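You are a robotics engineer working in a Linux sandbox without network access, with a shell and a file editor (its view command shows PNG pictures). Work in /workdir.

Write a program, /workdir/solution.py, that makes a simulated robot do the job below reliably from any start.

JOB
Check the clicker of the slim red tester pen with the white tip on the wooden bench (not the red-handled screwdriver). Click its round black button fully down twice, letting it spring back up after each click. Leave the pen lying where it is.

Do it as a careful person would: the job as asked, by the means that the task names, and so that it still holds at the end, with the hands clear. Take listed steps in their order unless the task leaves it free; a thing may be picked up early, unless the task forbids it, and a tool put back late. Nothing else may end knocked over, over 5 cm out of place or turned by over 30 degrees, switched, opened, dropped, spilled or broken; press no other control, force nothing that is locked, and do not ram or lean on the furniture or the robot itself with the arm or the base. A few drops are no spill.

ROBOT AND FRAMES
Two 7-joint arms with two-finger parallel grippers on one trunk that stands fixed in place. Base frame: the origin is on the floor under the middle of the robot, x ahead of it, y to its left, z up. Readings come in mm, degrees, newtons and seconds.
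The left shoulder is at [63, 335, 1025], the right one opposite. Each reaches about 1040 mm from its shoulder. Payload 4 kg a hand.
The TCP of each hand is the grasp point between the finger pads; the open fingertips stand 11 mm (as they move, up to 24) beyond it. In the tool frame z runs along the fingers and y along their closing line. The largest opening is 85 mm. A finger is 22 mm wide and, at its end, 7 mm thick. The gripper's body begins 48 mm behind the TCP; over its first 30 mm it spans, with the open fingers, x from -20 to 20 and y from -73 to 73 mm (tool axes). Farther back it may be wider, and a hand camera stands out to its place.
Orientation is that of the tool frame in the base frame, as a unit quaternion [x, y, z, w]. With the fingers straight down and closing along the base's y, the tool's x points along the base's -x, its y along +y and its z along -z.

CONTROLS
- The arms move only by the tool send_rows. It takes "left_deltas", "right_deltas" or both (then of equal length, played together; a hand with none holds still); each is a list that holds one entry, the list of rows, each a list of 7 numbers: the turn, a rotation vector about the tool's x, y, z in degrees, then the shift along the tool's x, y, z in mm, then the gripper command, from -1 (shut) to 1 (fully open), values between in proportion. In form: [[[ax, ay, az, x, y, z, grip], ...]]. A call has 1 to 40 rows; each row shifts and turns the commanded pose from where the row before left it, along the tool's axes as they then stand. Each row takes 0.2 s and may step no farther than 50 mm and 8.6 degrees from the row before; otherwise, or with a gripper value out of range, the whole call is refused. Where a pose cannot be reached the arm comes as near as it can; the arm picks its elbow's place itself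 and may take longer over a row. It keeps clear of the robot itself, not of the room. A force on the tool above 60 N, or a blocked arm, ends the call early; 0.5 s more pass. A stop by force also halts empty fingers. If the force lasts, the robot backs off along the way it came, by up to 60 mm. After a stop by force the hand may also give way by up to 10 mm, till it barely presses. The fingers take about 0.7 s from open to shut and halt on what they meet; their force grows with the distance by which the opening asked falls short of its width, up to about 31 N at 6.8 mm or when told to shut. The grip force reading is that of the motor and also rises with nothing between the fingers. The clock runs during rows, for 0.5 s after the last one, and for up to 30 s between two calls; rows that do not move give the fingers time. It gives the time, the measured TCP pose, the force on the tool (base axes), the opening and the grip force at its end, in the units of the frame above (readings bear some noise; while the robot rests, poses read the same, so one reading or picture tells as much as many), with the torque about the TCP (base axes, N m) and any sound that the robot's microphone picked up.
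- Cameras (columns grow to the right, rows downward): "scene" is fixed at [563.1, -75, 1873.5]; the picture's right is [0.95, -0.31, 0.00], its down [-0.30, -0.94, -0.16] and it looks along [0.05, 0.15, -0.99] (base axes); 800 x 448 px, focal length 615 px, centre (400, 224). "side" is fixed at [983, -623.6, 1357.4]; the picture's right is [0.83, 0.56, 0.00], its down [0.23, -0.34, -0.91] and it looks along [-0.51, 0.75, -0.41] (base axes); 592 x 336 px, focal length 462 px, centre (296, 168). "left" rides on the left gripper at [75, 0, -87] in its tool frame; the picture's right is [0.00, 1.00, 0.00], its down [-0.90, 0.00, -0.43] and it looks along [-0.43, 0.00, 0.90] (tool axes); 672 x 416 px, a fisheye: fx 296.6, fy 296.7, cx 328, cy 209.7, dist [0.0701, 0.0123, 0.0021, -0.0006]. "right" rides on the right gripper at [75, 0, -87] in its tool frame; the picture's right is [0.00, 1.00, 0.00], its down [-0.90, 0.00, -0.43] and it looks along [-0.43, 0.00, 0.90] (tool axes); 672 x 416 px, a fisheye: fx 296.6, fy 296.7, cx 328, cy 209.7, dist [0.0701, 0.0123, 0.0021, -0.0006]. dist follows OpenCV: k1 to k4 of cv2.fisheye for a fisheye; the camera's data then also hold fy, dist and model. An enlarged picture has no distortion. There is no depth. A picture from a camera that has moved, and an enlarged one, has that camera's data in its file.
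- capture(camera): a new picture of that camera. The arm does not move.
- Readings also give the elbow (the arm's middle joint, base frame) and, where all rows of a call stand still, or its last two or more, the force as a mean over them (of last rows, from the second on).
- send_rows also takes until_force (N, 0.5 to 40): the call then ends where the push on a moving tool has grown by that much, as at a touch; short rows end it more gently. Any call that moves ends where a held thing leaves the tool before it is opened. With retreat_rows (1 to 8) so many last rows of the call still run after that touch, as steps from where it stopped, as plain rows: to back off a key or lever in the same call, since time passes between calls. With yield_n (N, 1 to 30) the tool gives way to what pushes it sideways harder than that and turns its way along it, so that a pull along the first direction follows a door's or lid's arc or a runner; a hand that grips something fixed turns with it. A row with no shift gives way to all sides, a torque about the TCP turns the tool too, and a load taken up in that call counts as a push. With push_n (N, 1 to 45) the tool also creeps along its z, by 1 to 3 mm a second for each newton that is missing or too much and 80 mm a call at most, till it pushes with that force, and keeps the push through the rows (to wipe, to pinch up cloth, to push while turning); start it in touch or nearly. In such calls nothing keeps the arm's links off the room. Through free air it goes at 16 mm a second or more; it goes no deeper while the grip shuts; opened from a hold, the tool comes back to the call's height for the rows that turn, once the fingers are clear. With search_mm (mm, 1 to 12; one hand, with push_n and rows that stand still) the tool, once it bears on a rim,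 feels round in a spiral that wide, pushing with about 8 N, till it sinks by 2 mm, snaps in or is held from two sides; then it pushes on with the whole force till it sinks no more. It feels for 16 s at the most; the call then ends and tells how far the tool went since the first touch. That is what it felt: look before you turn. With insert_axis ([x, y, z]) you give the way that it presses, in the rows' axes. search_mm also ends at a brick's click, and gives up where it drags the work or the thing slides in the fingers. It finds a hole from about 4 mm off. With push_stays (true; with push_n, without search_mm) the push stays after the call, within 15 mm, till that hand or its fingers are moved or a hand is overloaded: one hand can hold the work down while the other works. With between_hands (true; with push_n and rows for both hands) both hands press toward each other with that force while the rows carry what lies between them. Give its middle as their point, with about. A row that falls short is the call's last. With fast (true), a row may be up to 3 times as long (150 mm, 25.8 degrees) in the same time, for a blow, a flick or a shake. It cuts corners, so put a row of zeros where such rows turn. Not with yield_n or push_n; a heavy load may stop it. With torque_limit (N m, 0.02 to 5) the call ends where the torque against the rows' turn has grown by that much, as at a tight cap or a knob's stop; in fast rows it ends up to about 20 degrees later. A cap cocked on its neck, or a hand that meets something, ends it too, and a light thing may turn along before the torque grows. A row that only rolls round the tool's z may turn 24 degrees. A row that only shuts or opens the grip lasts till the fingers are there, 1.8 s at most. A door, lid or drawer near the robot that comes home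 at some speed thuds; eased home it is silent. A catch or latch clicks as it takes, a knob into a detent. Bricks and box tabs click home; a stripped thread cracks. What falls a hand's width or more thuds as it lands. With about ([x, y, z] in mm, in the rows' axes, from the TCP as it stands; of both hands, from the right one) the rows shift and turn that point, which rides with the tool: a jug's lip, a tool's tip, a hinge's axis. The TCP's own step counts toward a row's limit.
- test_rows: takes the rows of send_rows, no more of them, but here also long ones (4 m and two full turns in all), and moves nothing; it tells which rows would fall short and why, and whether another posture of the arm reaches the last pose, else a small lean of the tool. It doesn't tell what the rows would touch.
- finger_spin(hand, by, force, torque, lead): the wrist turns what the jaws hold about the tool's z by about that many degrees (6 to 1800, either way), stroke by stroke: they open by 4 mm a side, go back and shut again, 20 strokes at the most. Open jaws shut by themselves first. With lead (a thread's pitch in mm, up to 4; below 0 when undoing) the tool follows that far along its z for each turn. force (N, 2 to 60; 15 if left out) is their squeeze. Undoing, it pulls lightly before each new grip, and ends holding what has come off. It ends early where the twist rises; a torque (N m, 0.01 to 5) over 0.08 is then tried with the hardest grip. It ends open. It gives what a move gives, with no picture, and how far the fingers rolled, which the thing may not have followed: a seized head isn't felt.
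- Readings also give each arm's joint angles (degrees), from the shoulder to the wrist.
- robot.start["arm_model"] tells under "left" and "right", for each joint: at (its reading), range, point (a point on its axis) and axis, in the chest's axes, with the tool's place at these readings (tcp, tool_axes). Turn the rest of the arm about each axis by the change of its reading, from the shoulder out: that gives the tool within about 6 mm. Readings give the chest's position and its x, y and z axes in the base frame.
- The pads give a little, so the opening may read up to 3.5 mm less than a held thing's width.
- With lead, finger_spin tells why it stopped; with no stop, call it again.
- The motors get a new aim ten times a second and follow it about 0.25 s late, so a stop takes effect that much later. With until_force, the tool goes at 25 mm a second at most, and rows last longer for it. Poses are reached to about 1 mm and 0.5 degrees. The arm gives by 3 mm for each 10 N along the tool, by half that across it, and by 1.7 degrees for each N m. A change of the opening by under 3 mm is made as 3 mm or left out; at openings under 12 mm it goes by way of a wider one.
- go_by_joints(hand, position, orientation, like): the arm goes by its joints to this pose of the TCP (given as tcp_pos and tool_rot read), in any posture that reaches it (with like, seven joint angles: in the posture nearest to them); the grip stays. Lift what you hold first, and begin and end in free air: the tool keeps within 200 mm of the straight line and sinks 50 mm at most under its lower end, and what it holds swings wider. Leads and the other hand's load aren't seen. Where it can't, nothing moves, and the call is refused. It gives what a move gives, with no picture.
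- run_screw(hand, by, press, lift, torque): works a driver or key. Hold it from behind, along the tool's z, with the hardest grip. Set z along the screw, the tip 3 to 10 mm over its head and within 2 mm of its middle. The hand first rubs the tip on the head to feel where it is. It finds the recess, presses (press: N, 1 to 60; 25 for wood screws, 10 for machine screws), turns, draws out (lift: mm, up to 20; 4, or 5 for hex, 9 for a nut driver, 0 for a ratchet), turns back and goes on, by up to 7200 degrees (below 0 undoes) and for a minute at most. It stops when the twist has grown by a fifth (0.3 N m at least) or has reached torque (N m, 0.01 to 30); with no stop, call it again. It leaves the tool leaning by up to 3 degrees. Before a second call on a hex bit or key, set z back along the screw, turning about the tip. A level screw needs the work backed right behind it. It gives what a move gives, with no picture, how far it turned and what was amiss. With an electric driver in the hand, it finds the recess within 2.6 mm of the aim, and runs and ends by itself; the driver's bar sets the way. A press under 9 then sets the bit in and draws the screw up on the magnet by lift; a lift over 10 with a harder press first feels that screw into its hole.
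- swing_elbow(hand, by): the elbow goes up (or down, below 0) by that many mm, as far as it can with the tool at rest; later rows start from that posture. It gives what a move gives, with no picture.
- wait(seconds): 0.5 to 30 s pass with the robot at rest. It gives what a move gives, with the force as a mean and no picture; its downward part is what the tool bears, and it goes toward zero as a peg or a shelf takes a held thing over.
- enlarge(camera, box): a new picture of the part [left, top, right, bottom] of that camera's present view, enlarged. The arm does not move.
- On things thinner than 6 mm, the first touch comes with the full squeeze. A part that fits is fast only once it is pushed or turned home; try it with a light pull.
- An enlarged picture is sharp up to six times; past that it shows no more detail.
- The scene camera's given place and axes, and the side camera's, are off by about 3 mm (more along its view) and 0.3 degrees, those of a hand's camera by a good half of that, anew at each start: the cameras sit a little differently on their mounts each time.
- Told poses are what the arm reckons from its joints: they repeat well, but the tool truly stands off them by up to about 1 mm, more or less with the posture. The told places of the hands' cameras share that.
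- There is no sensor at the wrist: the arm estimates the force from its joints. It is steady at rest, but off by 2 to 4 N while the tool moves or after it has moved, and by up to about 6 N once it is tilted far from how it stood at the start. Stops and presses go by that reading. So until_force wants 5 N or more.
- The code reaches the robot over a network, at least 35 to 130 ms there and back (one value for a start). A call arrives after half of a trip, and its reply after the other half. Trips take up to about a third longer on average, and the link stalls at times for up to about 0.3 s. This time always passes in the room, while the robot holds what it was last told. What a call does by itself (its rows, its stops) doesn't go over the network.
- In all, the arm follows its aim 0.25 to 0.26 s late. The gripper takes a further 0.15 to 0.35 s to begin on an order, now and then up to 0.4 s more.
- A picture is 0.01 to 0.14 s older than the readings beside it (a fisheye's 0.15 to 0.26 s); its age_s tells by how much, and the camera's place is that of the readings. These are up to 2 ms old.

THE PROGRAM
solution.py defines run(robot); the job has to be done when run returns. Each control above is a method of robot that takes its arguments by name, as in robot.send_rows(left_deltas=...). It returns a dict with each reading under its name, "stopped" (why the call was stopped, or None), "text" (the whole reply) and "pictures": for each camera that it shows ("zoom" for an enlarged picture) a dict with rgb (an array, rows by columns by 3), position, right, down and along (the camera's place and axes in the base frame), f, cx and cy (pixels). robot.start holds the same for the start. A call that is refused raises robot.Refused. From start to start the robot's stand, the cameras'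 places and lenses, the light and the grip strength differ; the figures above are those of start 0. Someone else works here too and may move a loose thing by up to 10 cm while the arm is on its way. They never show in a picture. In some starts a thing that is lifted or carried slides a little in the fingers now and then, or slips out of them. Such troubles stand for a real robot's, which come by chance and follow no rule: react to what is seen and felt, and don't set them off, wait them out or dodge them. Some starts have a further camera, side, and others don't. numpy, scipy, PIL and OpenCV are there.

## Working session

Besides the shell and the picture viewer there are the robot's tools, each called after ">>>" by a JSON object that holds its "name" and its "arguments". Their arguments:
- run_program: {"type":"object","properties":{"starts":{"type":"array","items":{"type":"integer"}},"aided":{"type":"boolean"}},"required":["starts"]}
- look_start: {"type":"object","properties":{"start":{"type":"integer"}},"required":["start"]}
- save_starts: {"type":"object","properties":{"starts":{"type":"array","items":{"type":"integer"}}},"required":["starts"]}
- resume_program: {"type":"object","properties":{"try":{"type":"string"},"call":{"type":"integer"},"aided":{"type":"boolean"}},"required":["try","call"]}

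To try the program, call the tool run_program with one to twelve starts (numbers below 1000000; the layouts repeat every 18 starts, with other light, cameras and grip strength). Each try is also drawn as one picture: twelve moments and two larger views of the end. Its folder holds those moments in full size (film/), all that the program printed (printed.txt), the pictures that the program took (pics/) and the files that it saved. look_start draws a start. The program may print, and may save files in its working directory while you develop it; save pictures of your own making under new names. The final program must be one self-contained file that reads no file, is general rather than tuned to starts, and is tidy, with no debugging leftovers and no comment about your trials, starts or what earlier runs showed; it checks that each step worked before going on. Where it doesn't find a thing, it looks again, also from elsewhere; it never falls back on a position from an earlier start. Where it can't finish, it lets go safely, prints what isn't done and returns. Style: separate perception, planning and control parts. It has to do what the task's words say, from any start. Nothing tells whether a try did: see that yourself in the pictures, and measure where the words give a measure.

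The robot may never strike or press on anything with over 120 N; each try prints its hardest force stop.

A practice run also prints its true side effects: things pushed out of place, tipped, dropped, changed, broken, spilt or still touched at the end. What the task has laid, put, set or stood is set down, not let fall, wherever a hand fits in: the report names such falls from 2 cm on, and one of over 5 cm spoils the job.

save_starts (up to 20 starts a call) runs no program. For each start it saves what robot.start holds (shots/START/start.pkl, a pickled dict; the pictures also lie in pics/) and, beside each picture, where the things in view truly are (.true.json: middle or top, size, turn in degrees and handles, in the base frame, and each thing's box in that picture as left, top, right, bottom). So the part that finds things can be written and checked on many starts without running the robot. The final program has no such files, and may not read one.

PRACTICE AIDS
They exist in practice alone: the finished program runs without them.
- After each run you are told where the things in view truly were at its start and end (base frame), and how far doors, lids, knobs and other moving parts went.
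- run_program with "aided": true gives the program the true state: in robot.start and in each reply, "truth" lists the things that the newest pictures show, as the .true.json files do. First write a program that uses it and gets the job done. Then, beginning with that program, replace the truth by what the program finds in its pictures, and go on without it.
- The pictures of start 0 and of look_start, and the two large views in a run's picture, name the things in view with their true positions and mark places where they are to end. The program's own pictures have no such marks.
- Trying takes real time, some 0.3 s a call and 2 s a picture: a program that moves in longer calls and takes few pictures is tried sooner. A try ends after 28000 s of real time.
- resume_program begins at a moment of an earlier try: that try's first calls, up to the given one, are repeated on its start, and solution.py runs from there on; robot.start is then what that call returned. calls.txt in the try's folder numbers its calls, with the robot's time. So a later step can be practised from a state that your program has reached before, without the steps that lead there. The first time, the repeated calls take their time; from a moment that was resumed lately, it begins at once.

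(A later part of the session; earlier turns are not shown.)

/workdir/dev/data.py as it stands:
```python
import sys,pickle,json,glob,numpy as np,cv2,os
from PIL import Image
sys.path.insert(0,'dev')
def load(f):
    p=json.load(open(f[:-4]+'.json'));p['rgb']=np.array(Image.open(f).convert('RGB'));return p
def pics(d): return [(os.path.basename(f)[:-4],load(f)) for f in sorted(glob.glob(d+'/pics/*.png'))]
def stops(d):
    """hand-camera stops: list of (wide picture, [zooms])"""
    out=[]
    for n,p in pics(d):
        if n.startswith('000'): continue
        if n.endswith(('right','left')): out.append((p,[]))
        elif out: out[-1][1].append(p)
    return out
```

View /workdir/dev/z.png

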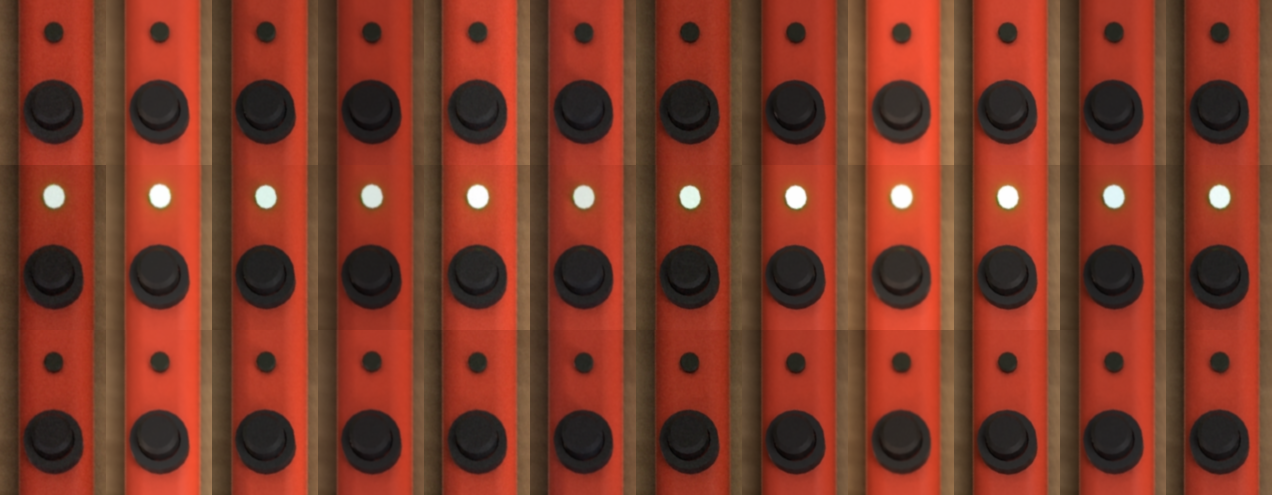

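>>> {"name": "run_program", "arguments": {"starts": [293970,765751,61358,185217,133738,438767,553518,291061,449354,641631,120478,677237], "aided": false}}

```text
start 293970: the program ran to its end; ended at 56 s after 48 calls; force stops 0; side effects: none; picture: runs/014_start293970/film.png
truly, at the start (base frame, mm): volt stick button middle [816.0, -65.0, 906.0], slid to -0.0 (shut 0.0, open 4.0); pipe bender lever middle [311.0, 302.0, 935.0], turned to 0.0 degrees (shut 0.0, open 100.0); green pipe rag middle [573.0, 247.0, 882.0], its own corners [[436.0, 265.0, 881.0], [557.0, 110.0, 881.0], [700.0, 242.0, 881.0], [599.0, 376.0, 881.0]], 96% lying open; socket tester middle [721.0, 57.0, 886.0], turned -45.0 degrees
truly, at the end (base frame, mm): volt stick button middle [815.0, -66.0, 906.0], slid to -0.0 (shut 0.0, open 4.0); pipe bender lever middle [311.0, 302.0, 935.0], turned to 0.0 degrees (shut 0.0, open 100.0); socket tester middle [721.0, 57.0, 886.0], turned -45.0 degrees; volt stick middle [859.0, -35.0, 890.0], turned 35.0 degrees; green pipe rag middle [573.0, 247.0, 882.0], its own corners [[436.0, 265.0, 881.0], [557.0, 110.0, 881.0], [700.0, 242.0, 881.0], [599.0, 376.0, 881.0]], 96% lying open; cable detector button middle [940.0, -151.0, 917.0], slid to -0.0 (shut 0.0, open 4.0); cable detector middle [955.0, -134.0, 895.0], turned -40.0 degrees; lever connector middle [897.0, 170.0, 889.0], turned -47.0 degrees; lever connector middle [879.0, 192.0, 889.0], turned -41.0 degrees; lever connector middle [833.0, 226.0, 889.0], turned -51.0 degrees; lever connector middle [860.0, 214.0, 889.0], turned -36.0 degrees; single steel back box middle [1018.0, 99.0, 897.0], turned -35.0 degrees; lever connector middle [905.0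, 221.0, 889.0], turned -46.0 degrees; lever connector middle [928.0, 205.0, 889.0], turned -41.0 degrees; red screwdriver middle [1082.0, -247.0, 894.0], turned 50.0 degrees; grey parts tray middle [898.0, 233.0, 900.0], turned -44.0 degrees
truly, parts that move: volt stick button slides from 0 (shut) to 4 (open) mm: -0 at the start, -0 to 4 on the way, -0 at the end; pipe bender lever turns from 0 (shut) to 100 (open) degrees: 0 at the start, 0 to 0 on the way, 0 at the end; cable detector button slides from 0 (shut) to 4 (open) mm: -0 at the start, -0 to -0 on the way, -0 at the end
Done: the button went fully down and sprang back up 2 times.

start 765751: the program ran to its end; ended at 57 s after 45 calls; force stops 0; side effects: none; picture: runs/014_start765751/film.png
truly, at the start (base frame, mm): volt stick button middle [816.0, 5.0, 906.0], slid to -0.0 (shut 0.0, open 4.0); pipe bender lever middle [311.0, 373.0, 935.0], turned to 0.0 degrees (shut 0.0, open 100.0); green pipe rag middle [573.0, 318.0, 882.0], its own corners [[436.0, 336.0, 881.0], [557.0, 181.0, 881.0], [700.0, 313.0, 881.0], [599.0, 446.0, 881.0]], 96% lying open; socket tester middle [721.0, 127.0, 886.0], turned -45.0 degrees
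truly, at the end (base frame, mm): volt stick button middle [815.0, 6.0, 906.0], slid to -0.0 (shut 0.0, open 4.0); socket tester middle [721.0, 127.0, 886.0], turned -45.0 degrees; volt stick middle [859.0, 36.0, 890.0], turned 35.0 degrees; pipe bender lever middle [311.0, 373.0, 935.0], turned to 0.0 degrees (shut 0.0, open 100.0); cable detector button middle [940.0, -80.0, 917.0], slid to -0.0 (shut 0.0, open 4.0); green pipe rag middle [573.0, 318.0, 882.0], its own corners [[436.0, 336.0, 881.0], [557.0, 181.0, 881.0], [700.0, 313.0, 881.0], [599.0, 446.0, 881.0]], 96% lying open; cable detector middle [955.0, -64.0, 895.0], turned -40.0 degrees; lever connector middle [897.0, 241.0, 889.0], turned -47.0 degrees; lever connector middle [879.0, 262.0, 889.0], turned -41.0 degrees; lever connector middle [833.0, 297.0, 889.0], turned -51.0 degrees; lever connector middle [860.0, 285.0, 889.0], turned -36.0 degrees; red screwdriver middle [1082.0, -177.0, 894.0], turned 50.0 degrees; single steel back box middle [1018.0, 170.0, 897.0], turned -35.0 degrees
truly, parts that move: volt stick button slides from 0 (shut) to 4 (open) mm: -0 at the start, -0 to 4 on the way, -0 at the end; pipe bender lever turns from 0 (shut) to 100 (open) degrees: 0 at the start, 0 to 0 on the way, 0 at the end; cable detector button slides from 0 (shut) to 4 (open) mm: -0 at the start, -0 to -0 on the way, -0 at the end
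Done: the button went fully down and sprang back up 2 times.

start 61358: the program ran to its end; ended at 63 s after 49 calls; force stops 0; side effects: none; picture: runs/014_start61358/film.png
truly, at the start (base frame, mm): volt stick button middle [816.0, 5.0, 906.0], slid to -0.0 (shut 0.0, open 4.0); pipe bender lever middle [311.0, 373.0, 935.0], turned to 0.0 degrees (shut 0.0, open 100.0); green pipe rag middle [573.0, 318.0, 882.0], its own corners [[436.0, 336.0, 881.0], [557.0, 181.0, 881.0], [700.0, 313.0, 881.0], [599.0, 446.0, 881.0]], 96% lying open; socket tester middle [721.0, 127.0, 886.0], turned -45.0 degrees
truly, at the end (base frame, mm): volt stick button middle [814.0, 5.0, 906.0], slid to -0.0 (shut 0.0, open 4.0); volt stick middle [858.0, 36.0, 890.0], turned 35.0 degrees; socket tester middle [721.0, 127.0, 886.0], turned -45.0 degrees; pipe bender lever middle [311.0, 373.0, 935.0], turned to 0.0 degrees (shut 0.0, open 100.0); cable detector button middle [940.0, -80.0, 917.0], slid to -0.0 (shut 0.0, open 4.0); green pipe rag middle [573.0, 318.0, 882.0], its own corners [[436.0, 336.0, 881.0], [557.0, 181.0, 881.0], [700.0, 313.0, 881.0], [599.0, 446.0, 881.0]], 96% lying open; cable detector middle [955.0, -63.0, 895.0], turned -40.0 degrees; lever connector middle [897.0, 241.0, 889.0], turned -47.0 degrees; lever connector middle [879.0, 263.0, 889.0], turned -41.0 degrees; lever connector middle [860.0, 285.0, 889.0], turned -36.0 degrees; lever connector middle [833.0, 297.0, 889.0], turned -51.0 degrees; single steel back box middle [1018.0, 170.0, 897.0], turned -35.0 degrees; red screwdriver middle [1082.0, -177.0, 894.0], turned 50.0 degrees; lever connector middle [928.0, 276.0, 889.0], turned -41.0 degrees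; lever connector middle [905.0, 292.0, 889.0], turned -46.0 degrees; grey parts tray middle [898.0, 304.0, 900.0], turned -44.0 degrees
truly, parts that move: volt stick button slides from 0 (shut) to 4 (open) mm: -0 at the start, -0 to 4 on the way, -0 at the end; pipe bender lever turns from 0 (shut) to 100 (open) degrees: 0 at the start, 0 to 0 on the way, 0 at the end; cable detector button slides from 0 (shut) to 4 (open) mm: -0 at the start, -0 to -0 on the way, -0 at the end
Done: the button went fully down and sprang back up 2 times.

start 185217: the program ran to its end; ended at 59 s after 47 calls; force stops 0; side effects: none; picture: runs/014_start185217/film.png
truly, at the start (base frame, mm): volt stick button middle [816.0, 5.0, 906.0], slid to -0.0 (shut 0.0, open 4.0); pipe bender lever middle [311.0, 373.0, 935.0], turned to 0.0 degrees (shut 0.0, open 100.0); green pipe rag middle [573.0, 318.0, 882.0], its own corners [[436.0, 336.0, 881.0], [557.0, 181.0, 881.0], [700.0, 313.0, 881.0], [599.0, 446.0, 881.0]], 96% lying open; socket tester middle [721.0, 127.0, 886.0], turned -45.0 degrees
truly, at the end (base frame, mm): volt stick button middle [815.0, 5.0, 906.0], slid to -0.0 (shut 0.0, open 4.0); volt stick middle [859.0, 36.0, 890.0], turned 35.0 degrees; socket tester middle [721.0, 127.0, 886.0], turned -45.0 degrees; pipe bender lever middle [311.0, 373.0, 935.0], turned to 0.0 degrees (shut 0.0, open 100.0); cable detector button middle [940.0, -80.0, 917.0], slid to -0.0 (shut 0.0, open 4.0); green pipe rag middle [573.0, 318.0, 882.0], its own corners [[436.0, 336.0, 881.0], [557.0, 181.0, 881.0], [700.0, 313.0, 881.0], [599.0, 446.0, 881.0]], 96% lying open; cable detector middle [955.0, -63.0, 895.0], turned -40.0 degrees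; lever connector middle [897.0, 241.0, 889.0], turned -47.0 degrees; lever connector middle [879.0, 263.0, 889.0], turned -41.0 degrees; lever connector middle [860.0, 285.0, 889.0], turned -36.0 degrees; red screwdriver middle [1082.0, -177.0, 894.0], turned 50.0 degrees; single steel back box middle [1018.0, 170.0, 897.0], turned -35.0 degrees; lever connector middle [928.0, 276.0, 889.0], turned -41.0 degrees; lever connector middle [905.0, 292.0, 889.0], turned -46.0 degrees
truly, parts that move: volt stick button slides from 0 (shut) to 4 (open) mm: -0 at the start, -0 to 4 on the way, -0 at the end; pipe bender lever turns from 0 (shut) to 100 (open) degrees: 0 at the start, 0 to 0 on the way, 0 at the end; cable detector button slides from 0 (shut) to 4 (open) mm: -0 at the start, -0 to -0 on the way, -0 at the end
Done: the button went fully down and sprang back up 2 times.

start 133738: the program ran to its end; ended at 59 s after 49 calls; force stops 0; side effects: none; picture: runs/014_start133738/film.png
truly, at the start (base frame, mm): volt stick button middle [816.0, 5.0, 906.0], slid to -0.0 (shut 0.0, open 4.0); pipe bender lever middle [311.0, 373.0, 935.0], turned to 0.0 degrees (shut 0.0, open 100.0); green pipe rag middle [573.0, 318.0, 882.0], its own corners [[436.0, 336.0, 881.0], [557.0, 181.0, 881.0], [700.0, 313.0, 881.0], [599.0, 446.0, 881.0]], 96% lying open; socket tester middle [721.0, 127.0, 886.0], turned -45.0 degrees
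truly, at the end (base frame, mm): volt stick button middle [815.0, 5.0, 906.0], slid to -0.0 (shut 0.0, open 4.0); volt stick middle [859.0, 36.0, 890.0], turned 35.0 degrees; socket tester middle [721.0, 127.0, 886.0], turned -45.0 degrees; cable detector button middle [940.0, -80.0, 917.0], slid to -0.0 (shut 0.0, open 4.0); cable detector middle [955.0, -63.0, 895.0], turned -40.0 degrees; pipe bender lever middle [311.0, 373.0, 935.0], turned to 0.0 degrees (shut 0.0, open 100.0); lever connector middle [897.0, 241.0, 889.0], turned -47.0 degrees; green pipe rag middle [573.0, 318.0, 882.0], its own corners [[436.0, 336.0, 881.0], [557.0, 181.0, 881.0], [700.0, 313.0, 881.0], [599.0, 446.0, 881.0]], 96% lying open; lever connector middle [879.0, 263.0, 889.0], turned -41.0 degrees; lever connector middle [860.0, 285.0, 889.0], turned -36.0 degrees; lever connector middle [833.0, 297.0, 889.0], turned -51.0 degrees; single steel back box middle [1018.0, 170.0, 897.0], turned -35.0 degrees; red screwdriver middle [1082.0, -177.0, 894.0], turned 50.0 degrees; lever connector middle [928.0, 276.0, 889.0], turned -41.0 degrees; lever connector middle [905.0, 292.0, 889.0], turned -46.0 degrees; grey parts tray middle [898.0, 304.0, 900.0], turned -44.0 degrees
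truly, parts that move: volt stick button slides from 0 (shut) to 4 (open) mm: -0 at the start, -0 to 4 on the way, -0 at the end; pipe bender lever turns from 0 (shut) to 100 (open) degrees: 0 at the start, 0 to 0 on the way, 0 at the end; cable detector button slides from 0 (shut) to 4 (open) mm: -0 at the start, -0 to -0 on the way, -0 at the end
Done: the button went fully down and sprang back up 2 times.

start 438767: the program ran to its end; ended at 56 s after 46 calls; force stops 0; side effects: none; picture: runs/014_start438767/film.png
truly, at the start (base frame, mm): volt stick button middle [816.0, 5.0, 906.0], slid to -0.0 (shut 0.0, open 4.0); pipe bender lever middle [311.0, 373.0, 935.0], turned to 0.0 degrees (shut 0.0, open 100.0); green pipe rag middle [573.0, 318.0, 882.0], its own corners [[436.0, 336.0, 881.0], [557.0, 181.0, 881.0], [700.0, 313.0, 881.0], [599.0, 446.0, 881.0]], 96% lying open
truly, at the end (base frame, mm): volt stick button middle [815.0, 4.0, 906.0], slid to -0.0 (shut 0.0, open 4.0); volt stick middle [859.0, 35.0, 890.0], turned 35.0 degrees; socket tester middle [721.0, 127.0, 886.0], turned -45.0 degrees; cable detector button middle [940.0, -80.0, 917.0], slid to -0.0 (shut 0.0, open 4.0); cable detector middle [955.0, -63.0, 895.0], turned -40.0 degrees; pipe bender lever middle [311.0, 373.0, 935.0], turned to 0.0 degrees (shut 0.0, open 100.0); lever connector middle [897.0, 241.0, 889.0], turned -47.0 degrees; lever connector middle [879.0, 263.0, 889.0], turned -41.0 degrees; green pipe rag middle [573.0, 318.0, 882.0], its own corners [[436.0, 336.0, 881.0], [557.0, 181.0, 881.0], [700.0, 313.0, 881.0], [599.0, 446.0, 881.0]], 96% lying open; lever connector middle [833.0, 297.0, 889.0], turned -51.0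 degrees; lever connector middle [860.0, 285.0, 889.0], turned -36.0 degrees; red screwdriver middle [1082.0, -177.0, 894.0], turned 50.0 degrees; single steel back box middle [1018.0, 170.0, 897.0], turned -35.0 degrees
truly, parts that move: volt stick button slides from 0 (shut) to 4 (open) mm: -0 at the start, -0 to 4 on the way, -0 at the end; pipe bender lever turns from 0 (shut) to 100 (open) degrees: 0 at the start, 0 to 0 on the way, 0 at the end; cable detector button slides from 0 (shut) to 4 (open) mm: -0 at the start, -0 to -0 on the way, -0 at the end
Done: the button went fully down and sprang back up 2 times.

start 553518: the program ran to its end; ended at 57 s after 48 calls; force stops 0; side effects: none; picture: runs/014_start553518/film.png
truly, at the start (base frame, mm): volt stick button middle [851.0, -30.0, 906.0], slid to -0.0 (shut 0.0, open 4.0); pipe bender lever middle [346.0, 338.0, 935.0], turned to 0.0 degrees (shut 0.0, open 100.0); green pipe rag middle [608.0, 283.0, 882.0], its own corners [[471.0, 301.0, 881.0], [592.0, 146.0, 881.0], [736.0, 278.0, 881.0], [634.0, 411.0, 881.0]], 96% lying open; socket tester middle [757.0, 92.0, 886.0], turned -45.0 degrees
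truly, at the end (base frame, mm): volt stick button middle [849.0, -30.0, 906.0], slid to -0.0 (shut 0.0, open 4.0); socket tester middle [757.0, 92.0, 886.0], turned -45.0 degrees; volt stick middle [894.0, 1.0, 890.0], turned 35.0 degrees; pipe bender lever middle [346.0, 338.0, 935.0], turned to 0.0 degrees (shut 0.0, open 100.0); cable detector button middle [976.0, -116.0, 917.0], slid to -0.0 (shut 0.0, open 4.0); cable detector middle [990.0, -99.0, 895.0], turned -40.0 degrees; green pipe rag middle [608.0, 283.0, 882.0], its own corners [[471.0, 301.0, 881.0], [592.0, 146.0, 881.0], [736.0, 278.0, 881.0], [634.0, 411.0, 881.0]], 96% lying open; lever connector middle [932.0, 206.0, 889.0], turned -47.0 degrees; lever connector middle [914.0, 227.0, 889.0], turned -41.0 degrees; lever connector middle [869.0, 261.0, 889.0], turned -51.0 degrees; lever connector middle [895.0, 250.0, 889.0], turned -36.0 degrees; single steel back box middle [1054.0, 135.0, 897.0], turned -35.0 degrees; lever connector middle [940.0, 257.0, 889.0], turned -46.0 degrees; lever connector middle [964.0, 241.0, 889.0], turned -41.0 degrees; red screwdriver middle [1117.0, -212.0, 894.0], turned 50.0 degrees
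truly, parts that move: volt stick button slides from 0 (shut) to 4 (open) mm: -0 at the start, -0 to 4 on the way, -0 at the end; pipe bender lever turns from 0 (shut) to 100 (open) degrees: 0 at the start, 0 to 0 on the way, 0 at the end; cable detector button slides from 0 (shut) to 4 (open) mm: -0 at the start, -0 to -0 on the way, -0 at the end
Done: the button went fully down and sprang back up 2 times.

start 291061: the program ran to its end; ended at 56 s after 47 calls; force stops 0; side effects: none; picture: runs/014_start291061/film.png
truly, at the start (base frame, mm): volt stick button middle [816.0, -65.0, 906.0], slid to -0.0 (shut 0.0, open 4.0); pipe bender lever middle [311.0, 302.0, 935.0], turned to 0.0 degrees (shut 0.0, open 100.0); green pipe rag middle [573.0, 248.0, 882.0], its own corners [[436.0, 265.0, 881.0], [557.0, 111.0, 881.0], [700.0, 242.0, 881.0], [599.0, 376.0, 881.0]], 96% lying open; socket tester middle [721.0, 57.0, 886.0], turned -45.0 degrees
truly, at the end (base frame, mm): volt stick button middle [814.0, -65.0, 906.0], slid to -0.0 (shut 0.0, open 4.0); socket tester middle [721.0, 57.0, 886.0], turned -45.0 degrees; volt stick middle [858.0, -35.0, 890.0], turned 35.0 degrees; pipe bender lever middle [311.0, 302.0, 935.0], turned to 0.0 degrees (shut 0.0, open 100.0); cable detector button middle [940.0, -151.0, 917.0], slid to -0.0 (shut 0.0, open 4.0); cable detector middle [955.0, -134.0, 895.0], turned -40.0 degrees; green pipe rag middle [573.0, 248.0, 882.0], its own corners [[436.0, 265.0, 881.0], [557.0, 111.0, 881.0], [700.0, 242.0, 881.0], [599.0, 376.0, 881.0]], 96% lying open; lever connector middle [897.0, 171.0, 889.0], turned -47.0 degrees; lever connector middle [879.0, 192.0, 889.0], turned -41.0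 degrees; lever connector middle [833.0, 226.0, 889.0], turned -51.0 degrees; lever connector middle [860.0, 214.0, 889.0], turned -36.0 degrees; single steel back box middle [1018.0, 99.0, 897.0], turned -35.0 degrees; lever connector middle [905.0, 222.0, 889.0], turned -46.0 degrees; lever connector middle [928.0, 206.0, 889.0], turned -41.0 degrees; grey parts tray middle [898.0, 234.0, 900.0], turned -44.0 degrees; red screwdriver middle [1082.0, -247.0, 894.0], turned 50.0 degrees
truly, parts that move: volt stick button slides from 0 (shut) to 4 (open) mm: -0 at the start, -0 to 4 on the way, -0 at the end; pipe bender lever turns from 0 (shut) to 100 (open) degrees: 0 at the start, 0 to 0 on the way, 0 at the end; cable detector button slides from 0 (shut) to 4 (open) mm: -0 at the start, -0 to -0 on the way, -0 at the end
Done: the button went fully down and sprang back up 2 times.

start 449354: the program ran to its end; ended at 55 s after 47 calls; force stops 0; side effects: none; picture: runs/014_start449354/film.png
truly, at the start (base frame, mm): volt stick button middle [816.0, 5.0, 906.0], slid to -0.0 (shut 0.0, open 4.0); pipe bender lever middle [311.0, 373.0, 935.0], turned to 0.0 degrees (shut 0.0, open 100.0); green pipe rag middle [573.0, 318.0, 882.0], its own corners [[436.0, 336.0, 881.0], [557.0, 181.0, 881.0], [700.0, 313.0, 881.0], [599.0, 446.0, 881.0]], 96% lying open
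truly, at the end (base frame, mm): volt stick button middle [814.0, 5.0, 906.0], slid to -0.0 (shut 0.0, open 4.0); volt stick middle [858.0, 36.0, 890.0], turned 35.0 degrees; socket tester middle [721.0, 127.0, 886.0], turned -45.0 degrees; cable detector button middle [940.0, -80.0, 917.0], slid to -0.0 (shut 0.0, open 4.0); cable detector middle [955.0, -63.0, 895.0], turned -40.0 degrees; pipe bender lever middle [311.0, 373.0, 935.0], turned to 0.0 degrees (shut 0.0, open 100.0); lever connector middle [897.0, 241.0, 889.0], turned -47.0 degrees; lever connector middle [879.0, 263.0, 889.0], turned -41.0 degrees; lever connector middle [860.0, 285.0, 889.0], turned -36.0 degrees; lever connector middle [833.0, 297.0, 889.0], turned -51.0 degrees; green pipe rag middle [573.0, 318.0, 882.0], its own corners [[436.0, 336.0, 881.0], [557.0, 181.0, 881.0], [700.0, 313.0, 881.0], [599.0, 446.0, 881.0]], 96% lying open; red screwdriver middle [1082.0, -177.0, 894.0], turned 50.0 degrees; single steel back box middle [1018.0, 170.0, 897.0], turned -35.0 degrees; lever connector middle [928.0, 276.0, 889.0], turned -41.0 degrees; lever connector middle [905.0, 292.0, 889.0], turned -46.0 degrees; grey parts tray middle [898.0, 304.0, 900.0], turned -44.0 degrees
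truly, parts that move: volt stick button slides from 0 (shut) to 4 (open) mm: -0 at the start, -0 to 4 on the way, -0 at the end; pipe bender lever turns from 0 (shut) to 100 (open) degrees: 0 at the start, 0 to 0 on the way, 0 at the end; cable detector button slides from 0 (shut) to 4 (open) mm: -0 at the start, -0 to -0 on the way, -0 at the end
Done: the button went fully down and sprang back up 2 times.

start 641631: the program ran to its end; ended at 56 s after 48 calls; force stops 0; side effects: none; picture: runs/014_start641631/film.png
truly, at the start (base frame, mm): volt stick button middle [851.0, -30.0, 906.0], slid to -0.0 (shut 0.0, open 4.0); pipe bender lever middle [346.0, 338.0, 935.0], turned to 0.0 degrees (shut 0.0, open 100.0); green pipe rag middle [608.0, 283.0, 882.0], its own corners [[471.0, 301.0, 881.0], [592.0, 146.0, 881.0], [736.0, 278.0, 881.0], [634.0, 411.0, 881.0]], 96% lying open; socket tester middle [757.0, 92.0, 886.0], turned -45.0 degrees
truly, at the end (base frame, mm): volt stick button middle [852.0, -30.0, 906.0], slid to -0.0 (shut 0.0, open 4.0); socket tester middle [757.0, 92.0, 886.0], turned -45.0 degrees; volt stick middle [896.0, 1.0, 890.0], turned 35.0 degrees; pipe bender lever middle [346.0, 338.0, 935.0], turned to 0.0 degrees (shut 0.0, open 100.0); cable detector button middle [976.0, -116.0, 917.0], slid to -0.0 (shut 0.0, open 4.0); green pipe rag middle [608.0, 283.0, 882.0], its own corners [[471.0, 301.0, 881.0], [592.0, 146.0, 881.0], [736.0, 278.0, 881.0], [634.0, 411.0, 881.0]], 96% lying open; cable detector middle [990.0, -99.0, 895.0], turned -40.0 degrees; lever connector middle [932.0, 206.0, 889.0], turned -47.0 degrees; lever connector middle [914.0, 227.0, 889.0], turned -41.0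 degrees; lever connector middle [869.0, 261.0, 889.0], turned -51.0 degrees; lever connector middle [895.0, 250.0, 889.0], turned -36.0 degrees; single steel back box middle [1054.0, 135.0, 897.0], turned -35.0 degrees; red screwdriver middle [1117.0, -212.0, 894.0], turned 50.0 degrees; lever connector middle [964.0, 241.0, 889.0], turned -41.0 degrees; lever connector middle [940.0, 257.0, 889.0], turned -46.0 degrees
truly, parts that move: volt stick button slides from 0 (shut) to 4 (open) mm: -0 at the start, -0 to 4 on the way, -0 at the end; pipe bender lever turns from 0 (shut) to 100 (open) degrees: 0 at the start, 0 to 0 on the way, 0 at the end; cable detector button slides from 0 (shut) to 4 (open) mm: -0 at the start, -0 to -0 on the way, -0 at the end
Done: the button went fully down and sprang back up 2 times.

start 120478: the program ran to its end; ended at 62 s after 51 calls; force stops 0; side effects: none; picture: runs/014_start120478/film.png
truly, at the start (base frame, mm): volt stick button middle [816.0, -65.0, 906.0], slid to -0.0 (shut 0.0, open 4.0); pipe bender lever middle [311.0, 302.0, 935.0], turned to 0.0 degrees (shut 0.0, open 100.0); green pipe rag middle [573.0, 248.0, 882.0], its own corners [[436.0, 265.0, 881.0], [557.0, 111.0, 881.0], [700.0, 242.0, 881.0], [599.0, 376.0, 881.0]], 96% lying open; socket tester middle [721.0, 57.0, 886.0], turned -45.0 degrees; lever connector middle [833.0, 226.0, 889.0], turned -51.0 degrees
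truly, at the end (base frame, mm): volt stick button middle [815.0, -65.0, 906.0], slid to -0.0 (shut 0.0, open 4.0); pipe bender lever middle [311.0, 302.0, 935.0], turned to 0.0 degrees (shut 0.0, open 100.0); volt stick middle [859.0, -35.0, 890.0], turned 35.0 degrees; socket tester middle [721.0, 57.0, 886.0], turned -45.0 degrees; green pipe rag middle [573.0, 248.0, 882.0], its own corners [[436.0, 265.0, 881.0], [557.0, 111.0, 881.0], [700.0, 242.0, 881.0], [599.0, 376.0, 881.0]], 96% lying open; cable detector button middle [940.0, -151.0, 917.0], slid to -0.0 (shut 0.0, open 4.0); cable detector middle [955.0, -134.0, 895.0], turned -40.0 degrees; lever connector middle [897.0, 171.0, 889.0], turned -47.0 degrees; lever connector middle [879.0, 192.0, 889.0], turned -41.0 degrees; lever connector middle [860.0, 214.0, 889.0], turned -36.0 degrees; lever connector middle [833.0, 226.0, 889.0], turned -51.0 degrees; single steel back box middle [1018.0, 99.0, 897.0], turned -35.0 degrees; red screwdriver middle [1082.0, -247.0, 894.0], turned 50.0 degrees; lever connector middle [928.0, 206.0, 889.0], turned -41.0 degrees; lever connector middle [905.0, 222.0, 889.0], turned -46.0 degrees; grey parts tray middle [898.0, 234.0, 900.0], turned -44.0 degrees
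truly, parts that move: volt stick button slides from 0 (shut) to 4 (open) mm: -0 at the start, -0 to 4 on the way, -0 at the end; pipe bender lever turns from 0 (shut) to 100 (open) degrees: 0 at the start, 0 to 0 on the way, 0 at the end; cable detector button slides from 0 (shut) to 4 (open) mm: -0 at the start, -0 to -0 on the way, -0 at the end
Done: the button went fully down and sprang back up 2 times.

start 677237: the program ran to its end; ended at 56 s after 47 calls; force stops 0; side effects: none; picture: runs/014_start677237/film.png
truly, at the start (base frame, mm): volt stick button middle [816.0, 5.0, 906.0], slid to -0.0 (shut 0.0, open 4.0); pipe bender lever middle [311.0, 373.0, 935.0], turned to 0.0 degrees (shut 0.0, open 100.0); green pipe rag middle [573.0, 318.0, 882.0], its own corners [[436.0, 336.0, 881.0], [557.0, 181.0, 881.0], [700.0, 313.0, 881.0], [599.0, 446.0, 881.0]], 96% lying open; socket tester middle [721.0, 127.0, 886.0], turned -45.0 degrees
truly, at the end (base frame, mm): volt stick button middle [814.0, 5.0, 906.0], slid to -0.0 (shut 0.0, open 4.0); socket tester middle [721.0, 127.0, 886.0], turned -45.0 degrees; volt stick middle [858.0, 36.0, 890.0], turned 35.0 degrees; pipe bender lever middle [311.0, 373.0, 935.0], turned to 0.0 degrees (shut 0.0, open 100.0); cable detector button middle [940.0, -80.0, 917.0], slid to -0.0 (shut 0.0, open 4.0); green pipe rag middle [573.0, 318.0, 882.0], its own corners [[436.0, 336.0, 881.0], [557.0, 181.0, 881.0], [700.0, 313.0, 881.0], [599.0, 446.0, 881.0]], 96% lying open; cable detector middle [955.0, -64.0, 895.0], turned -40.0 degrees; lever connector middle [897.0, 241.0, 889.0], turned -47.0 degrees; lever connector middle [879.0, 262.0, 889.0], turned -41.0 degrees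; lever connector middle [833.0, 297.0, 889.0], turned -51.0 degrees; lever connector middle [860.0, 285.0, 889.0], turned -36.0 degrees; single steel back box middle [1018.0, 170.0, 897.0], turned -35.0 degrees; red screwdriver middle [1082.0, -177.0, 894.0], turned 50.0 degrees; lever connector middle [928.0, 276.0, 889.0], turned -41.0 degrees; lever connector middle [905.0, 292.0, 889.0], turned -46.0 degrees
truly, parts that move: volt stick button slides from 0 (shut) to 4 (open) mm: -0 at the start, -0 to 4 on the way, -0 at the end; pipe bender lever turns from 0 (shut) to 100 (open) degrees: 0 at the start, 0 to 0 on the way, 0 at the end; cable detector button slides from 0 (shut) to 4 (open) mm: -0 at the start, -0 to -0 on the way, -0 at the end
Done: the button went fully down and sprang back up 2 times.
```

View /workdir/runs/013_start85147/film.png

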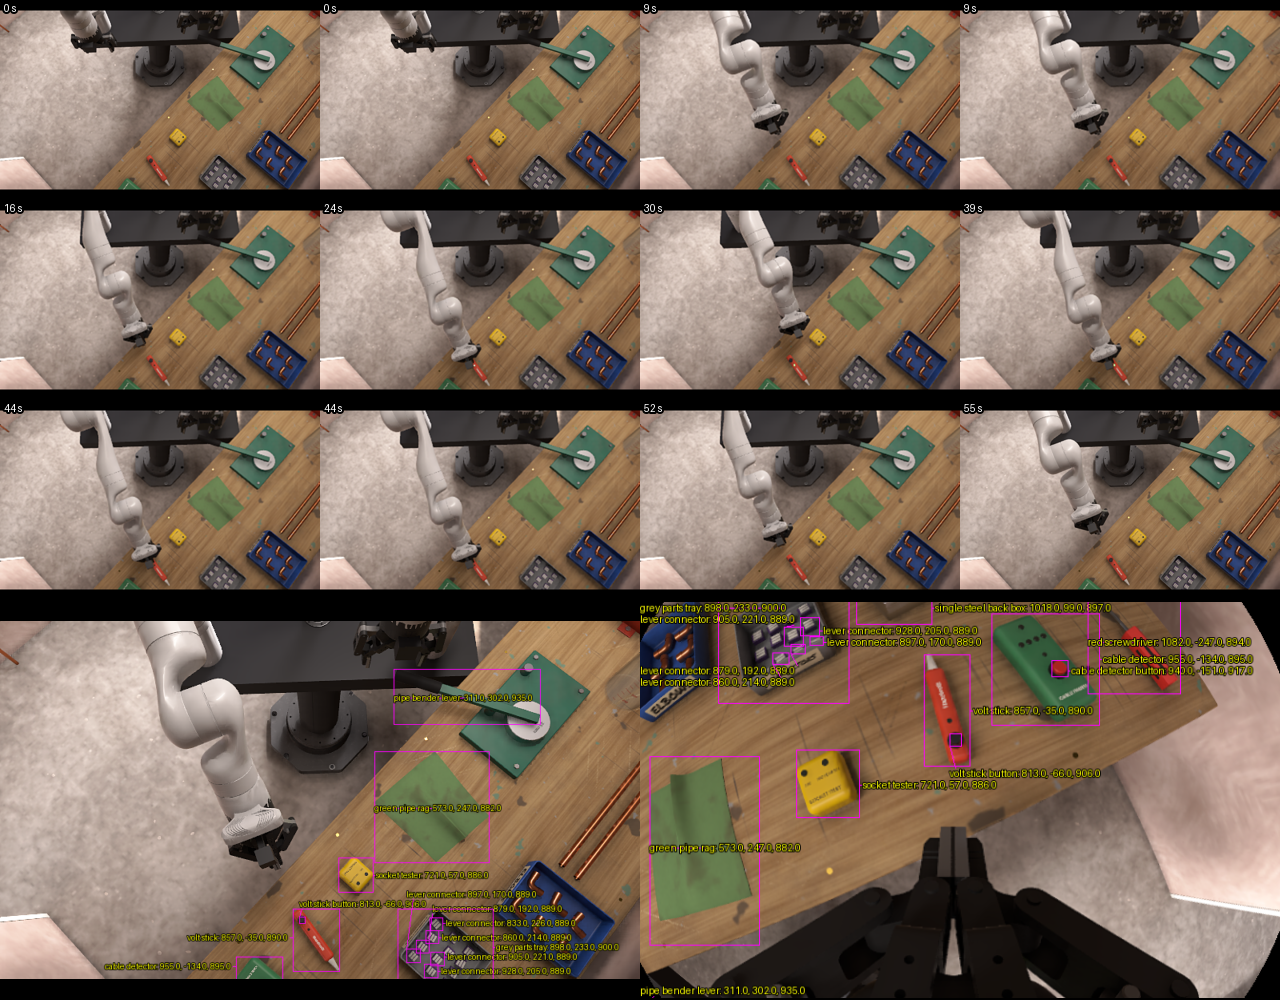

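```bash
cd /workdir && python dev/audit.py 014; cmp solution.py dev/main.py && cmp solution.py runs/014_start677237/solution.py && echo same; grep -nE "truth|open\(|pickle|TODO|debug" solution.py; wc -l solution.py
```

```text
 120478 lamp [0.23 1.41 0.23] gap 0.6 size 0.010 face 1.00 barrel 0.83 tip 0.72 red 178
 133738 lamp [0.23 1.39 0.22] gap 0.2 size 0.023 face 1.00 barrel 0.86 tip 0.59 red 177
 185217 lamp [0.24 1.31 0.24] gap 0.2 size 0.016 face 1.00 barrel 0.84 tip 0.73 red 200
 291061 lamp [0.24 1.3  0.25] gap 0.3 size 0.021 face 0.99 barrel 0.84 tip 0.73 red 212
 293970 lamp [0.21 1.53 0.21] gap 0.1 size 0.015 face 1.00 barrel 0.86 tip 0.63 red 169
 438767 lamp [0.23 1.5  0.24] gap 0.3 size 0.009 face 0.99 barrel 0.85 tip 0.69 red 165
 449354 lamp [0.22 1.56 0.23] gap 0.9 size 0.010 face 0.99 barrel 0.84 tip 0.68 red 174
 553518 lamp [0.24 1.62 0.23] gap 0.5 size 0.003 face 0.99 barrel 0.84 tip 0.71 red 138
  61358 lamp [0.22 1.6  0.23] gap 0.4 size 0.006 face 1.00 barrel 0.85 tip 0.69 red 158
 641631 lamp [0.23 1.33 0.23] gap 0.4 size 0.014 face 0.99 barrel 0.85 tip 0.69 red 190
 677237 lamp [0.24 1.55 0.24] gap 0.3 size 0.012 face 0.99 barrel 0.84 tip 0.71 red 164
 765751 lamp [0.23 1.33 0.23] gap 0.2 size 0.012 face 0.99 barrel 0.85 tip 0.67 red 196
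same
648 solution.py
```

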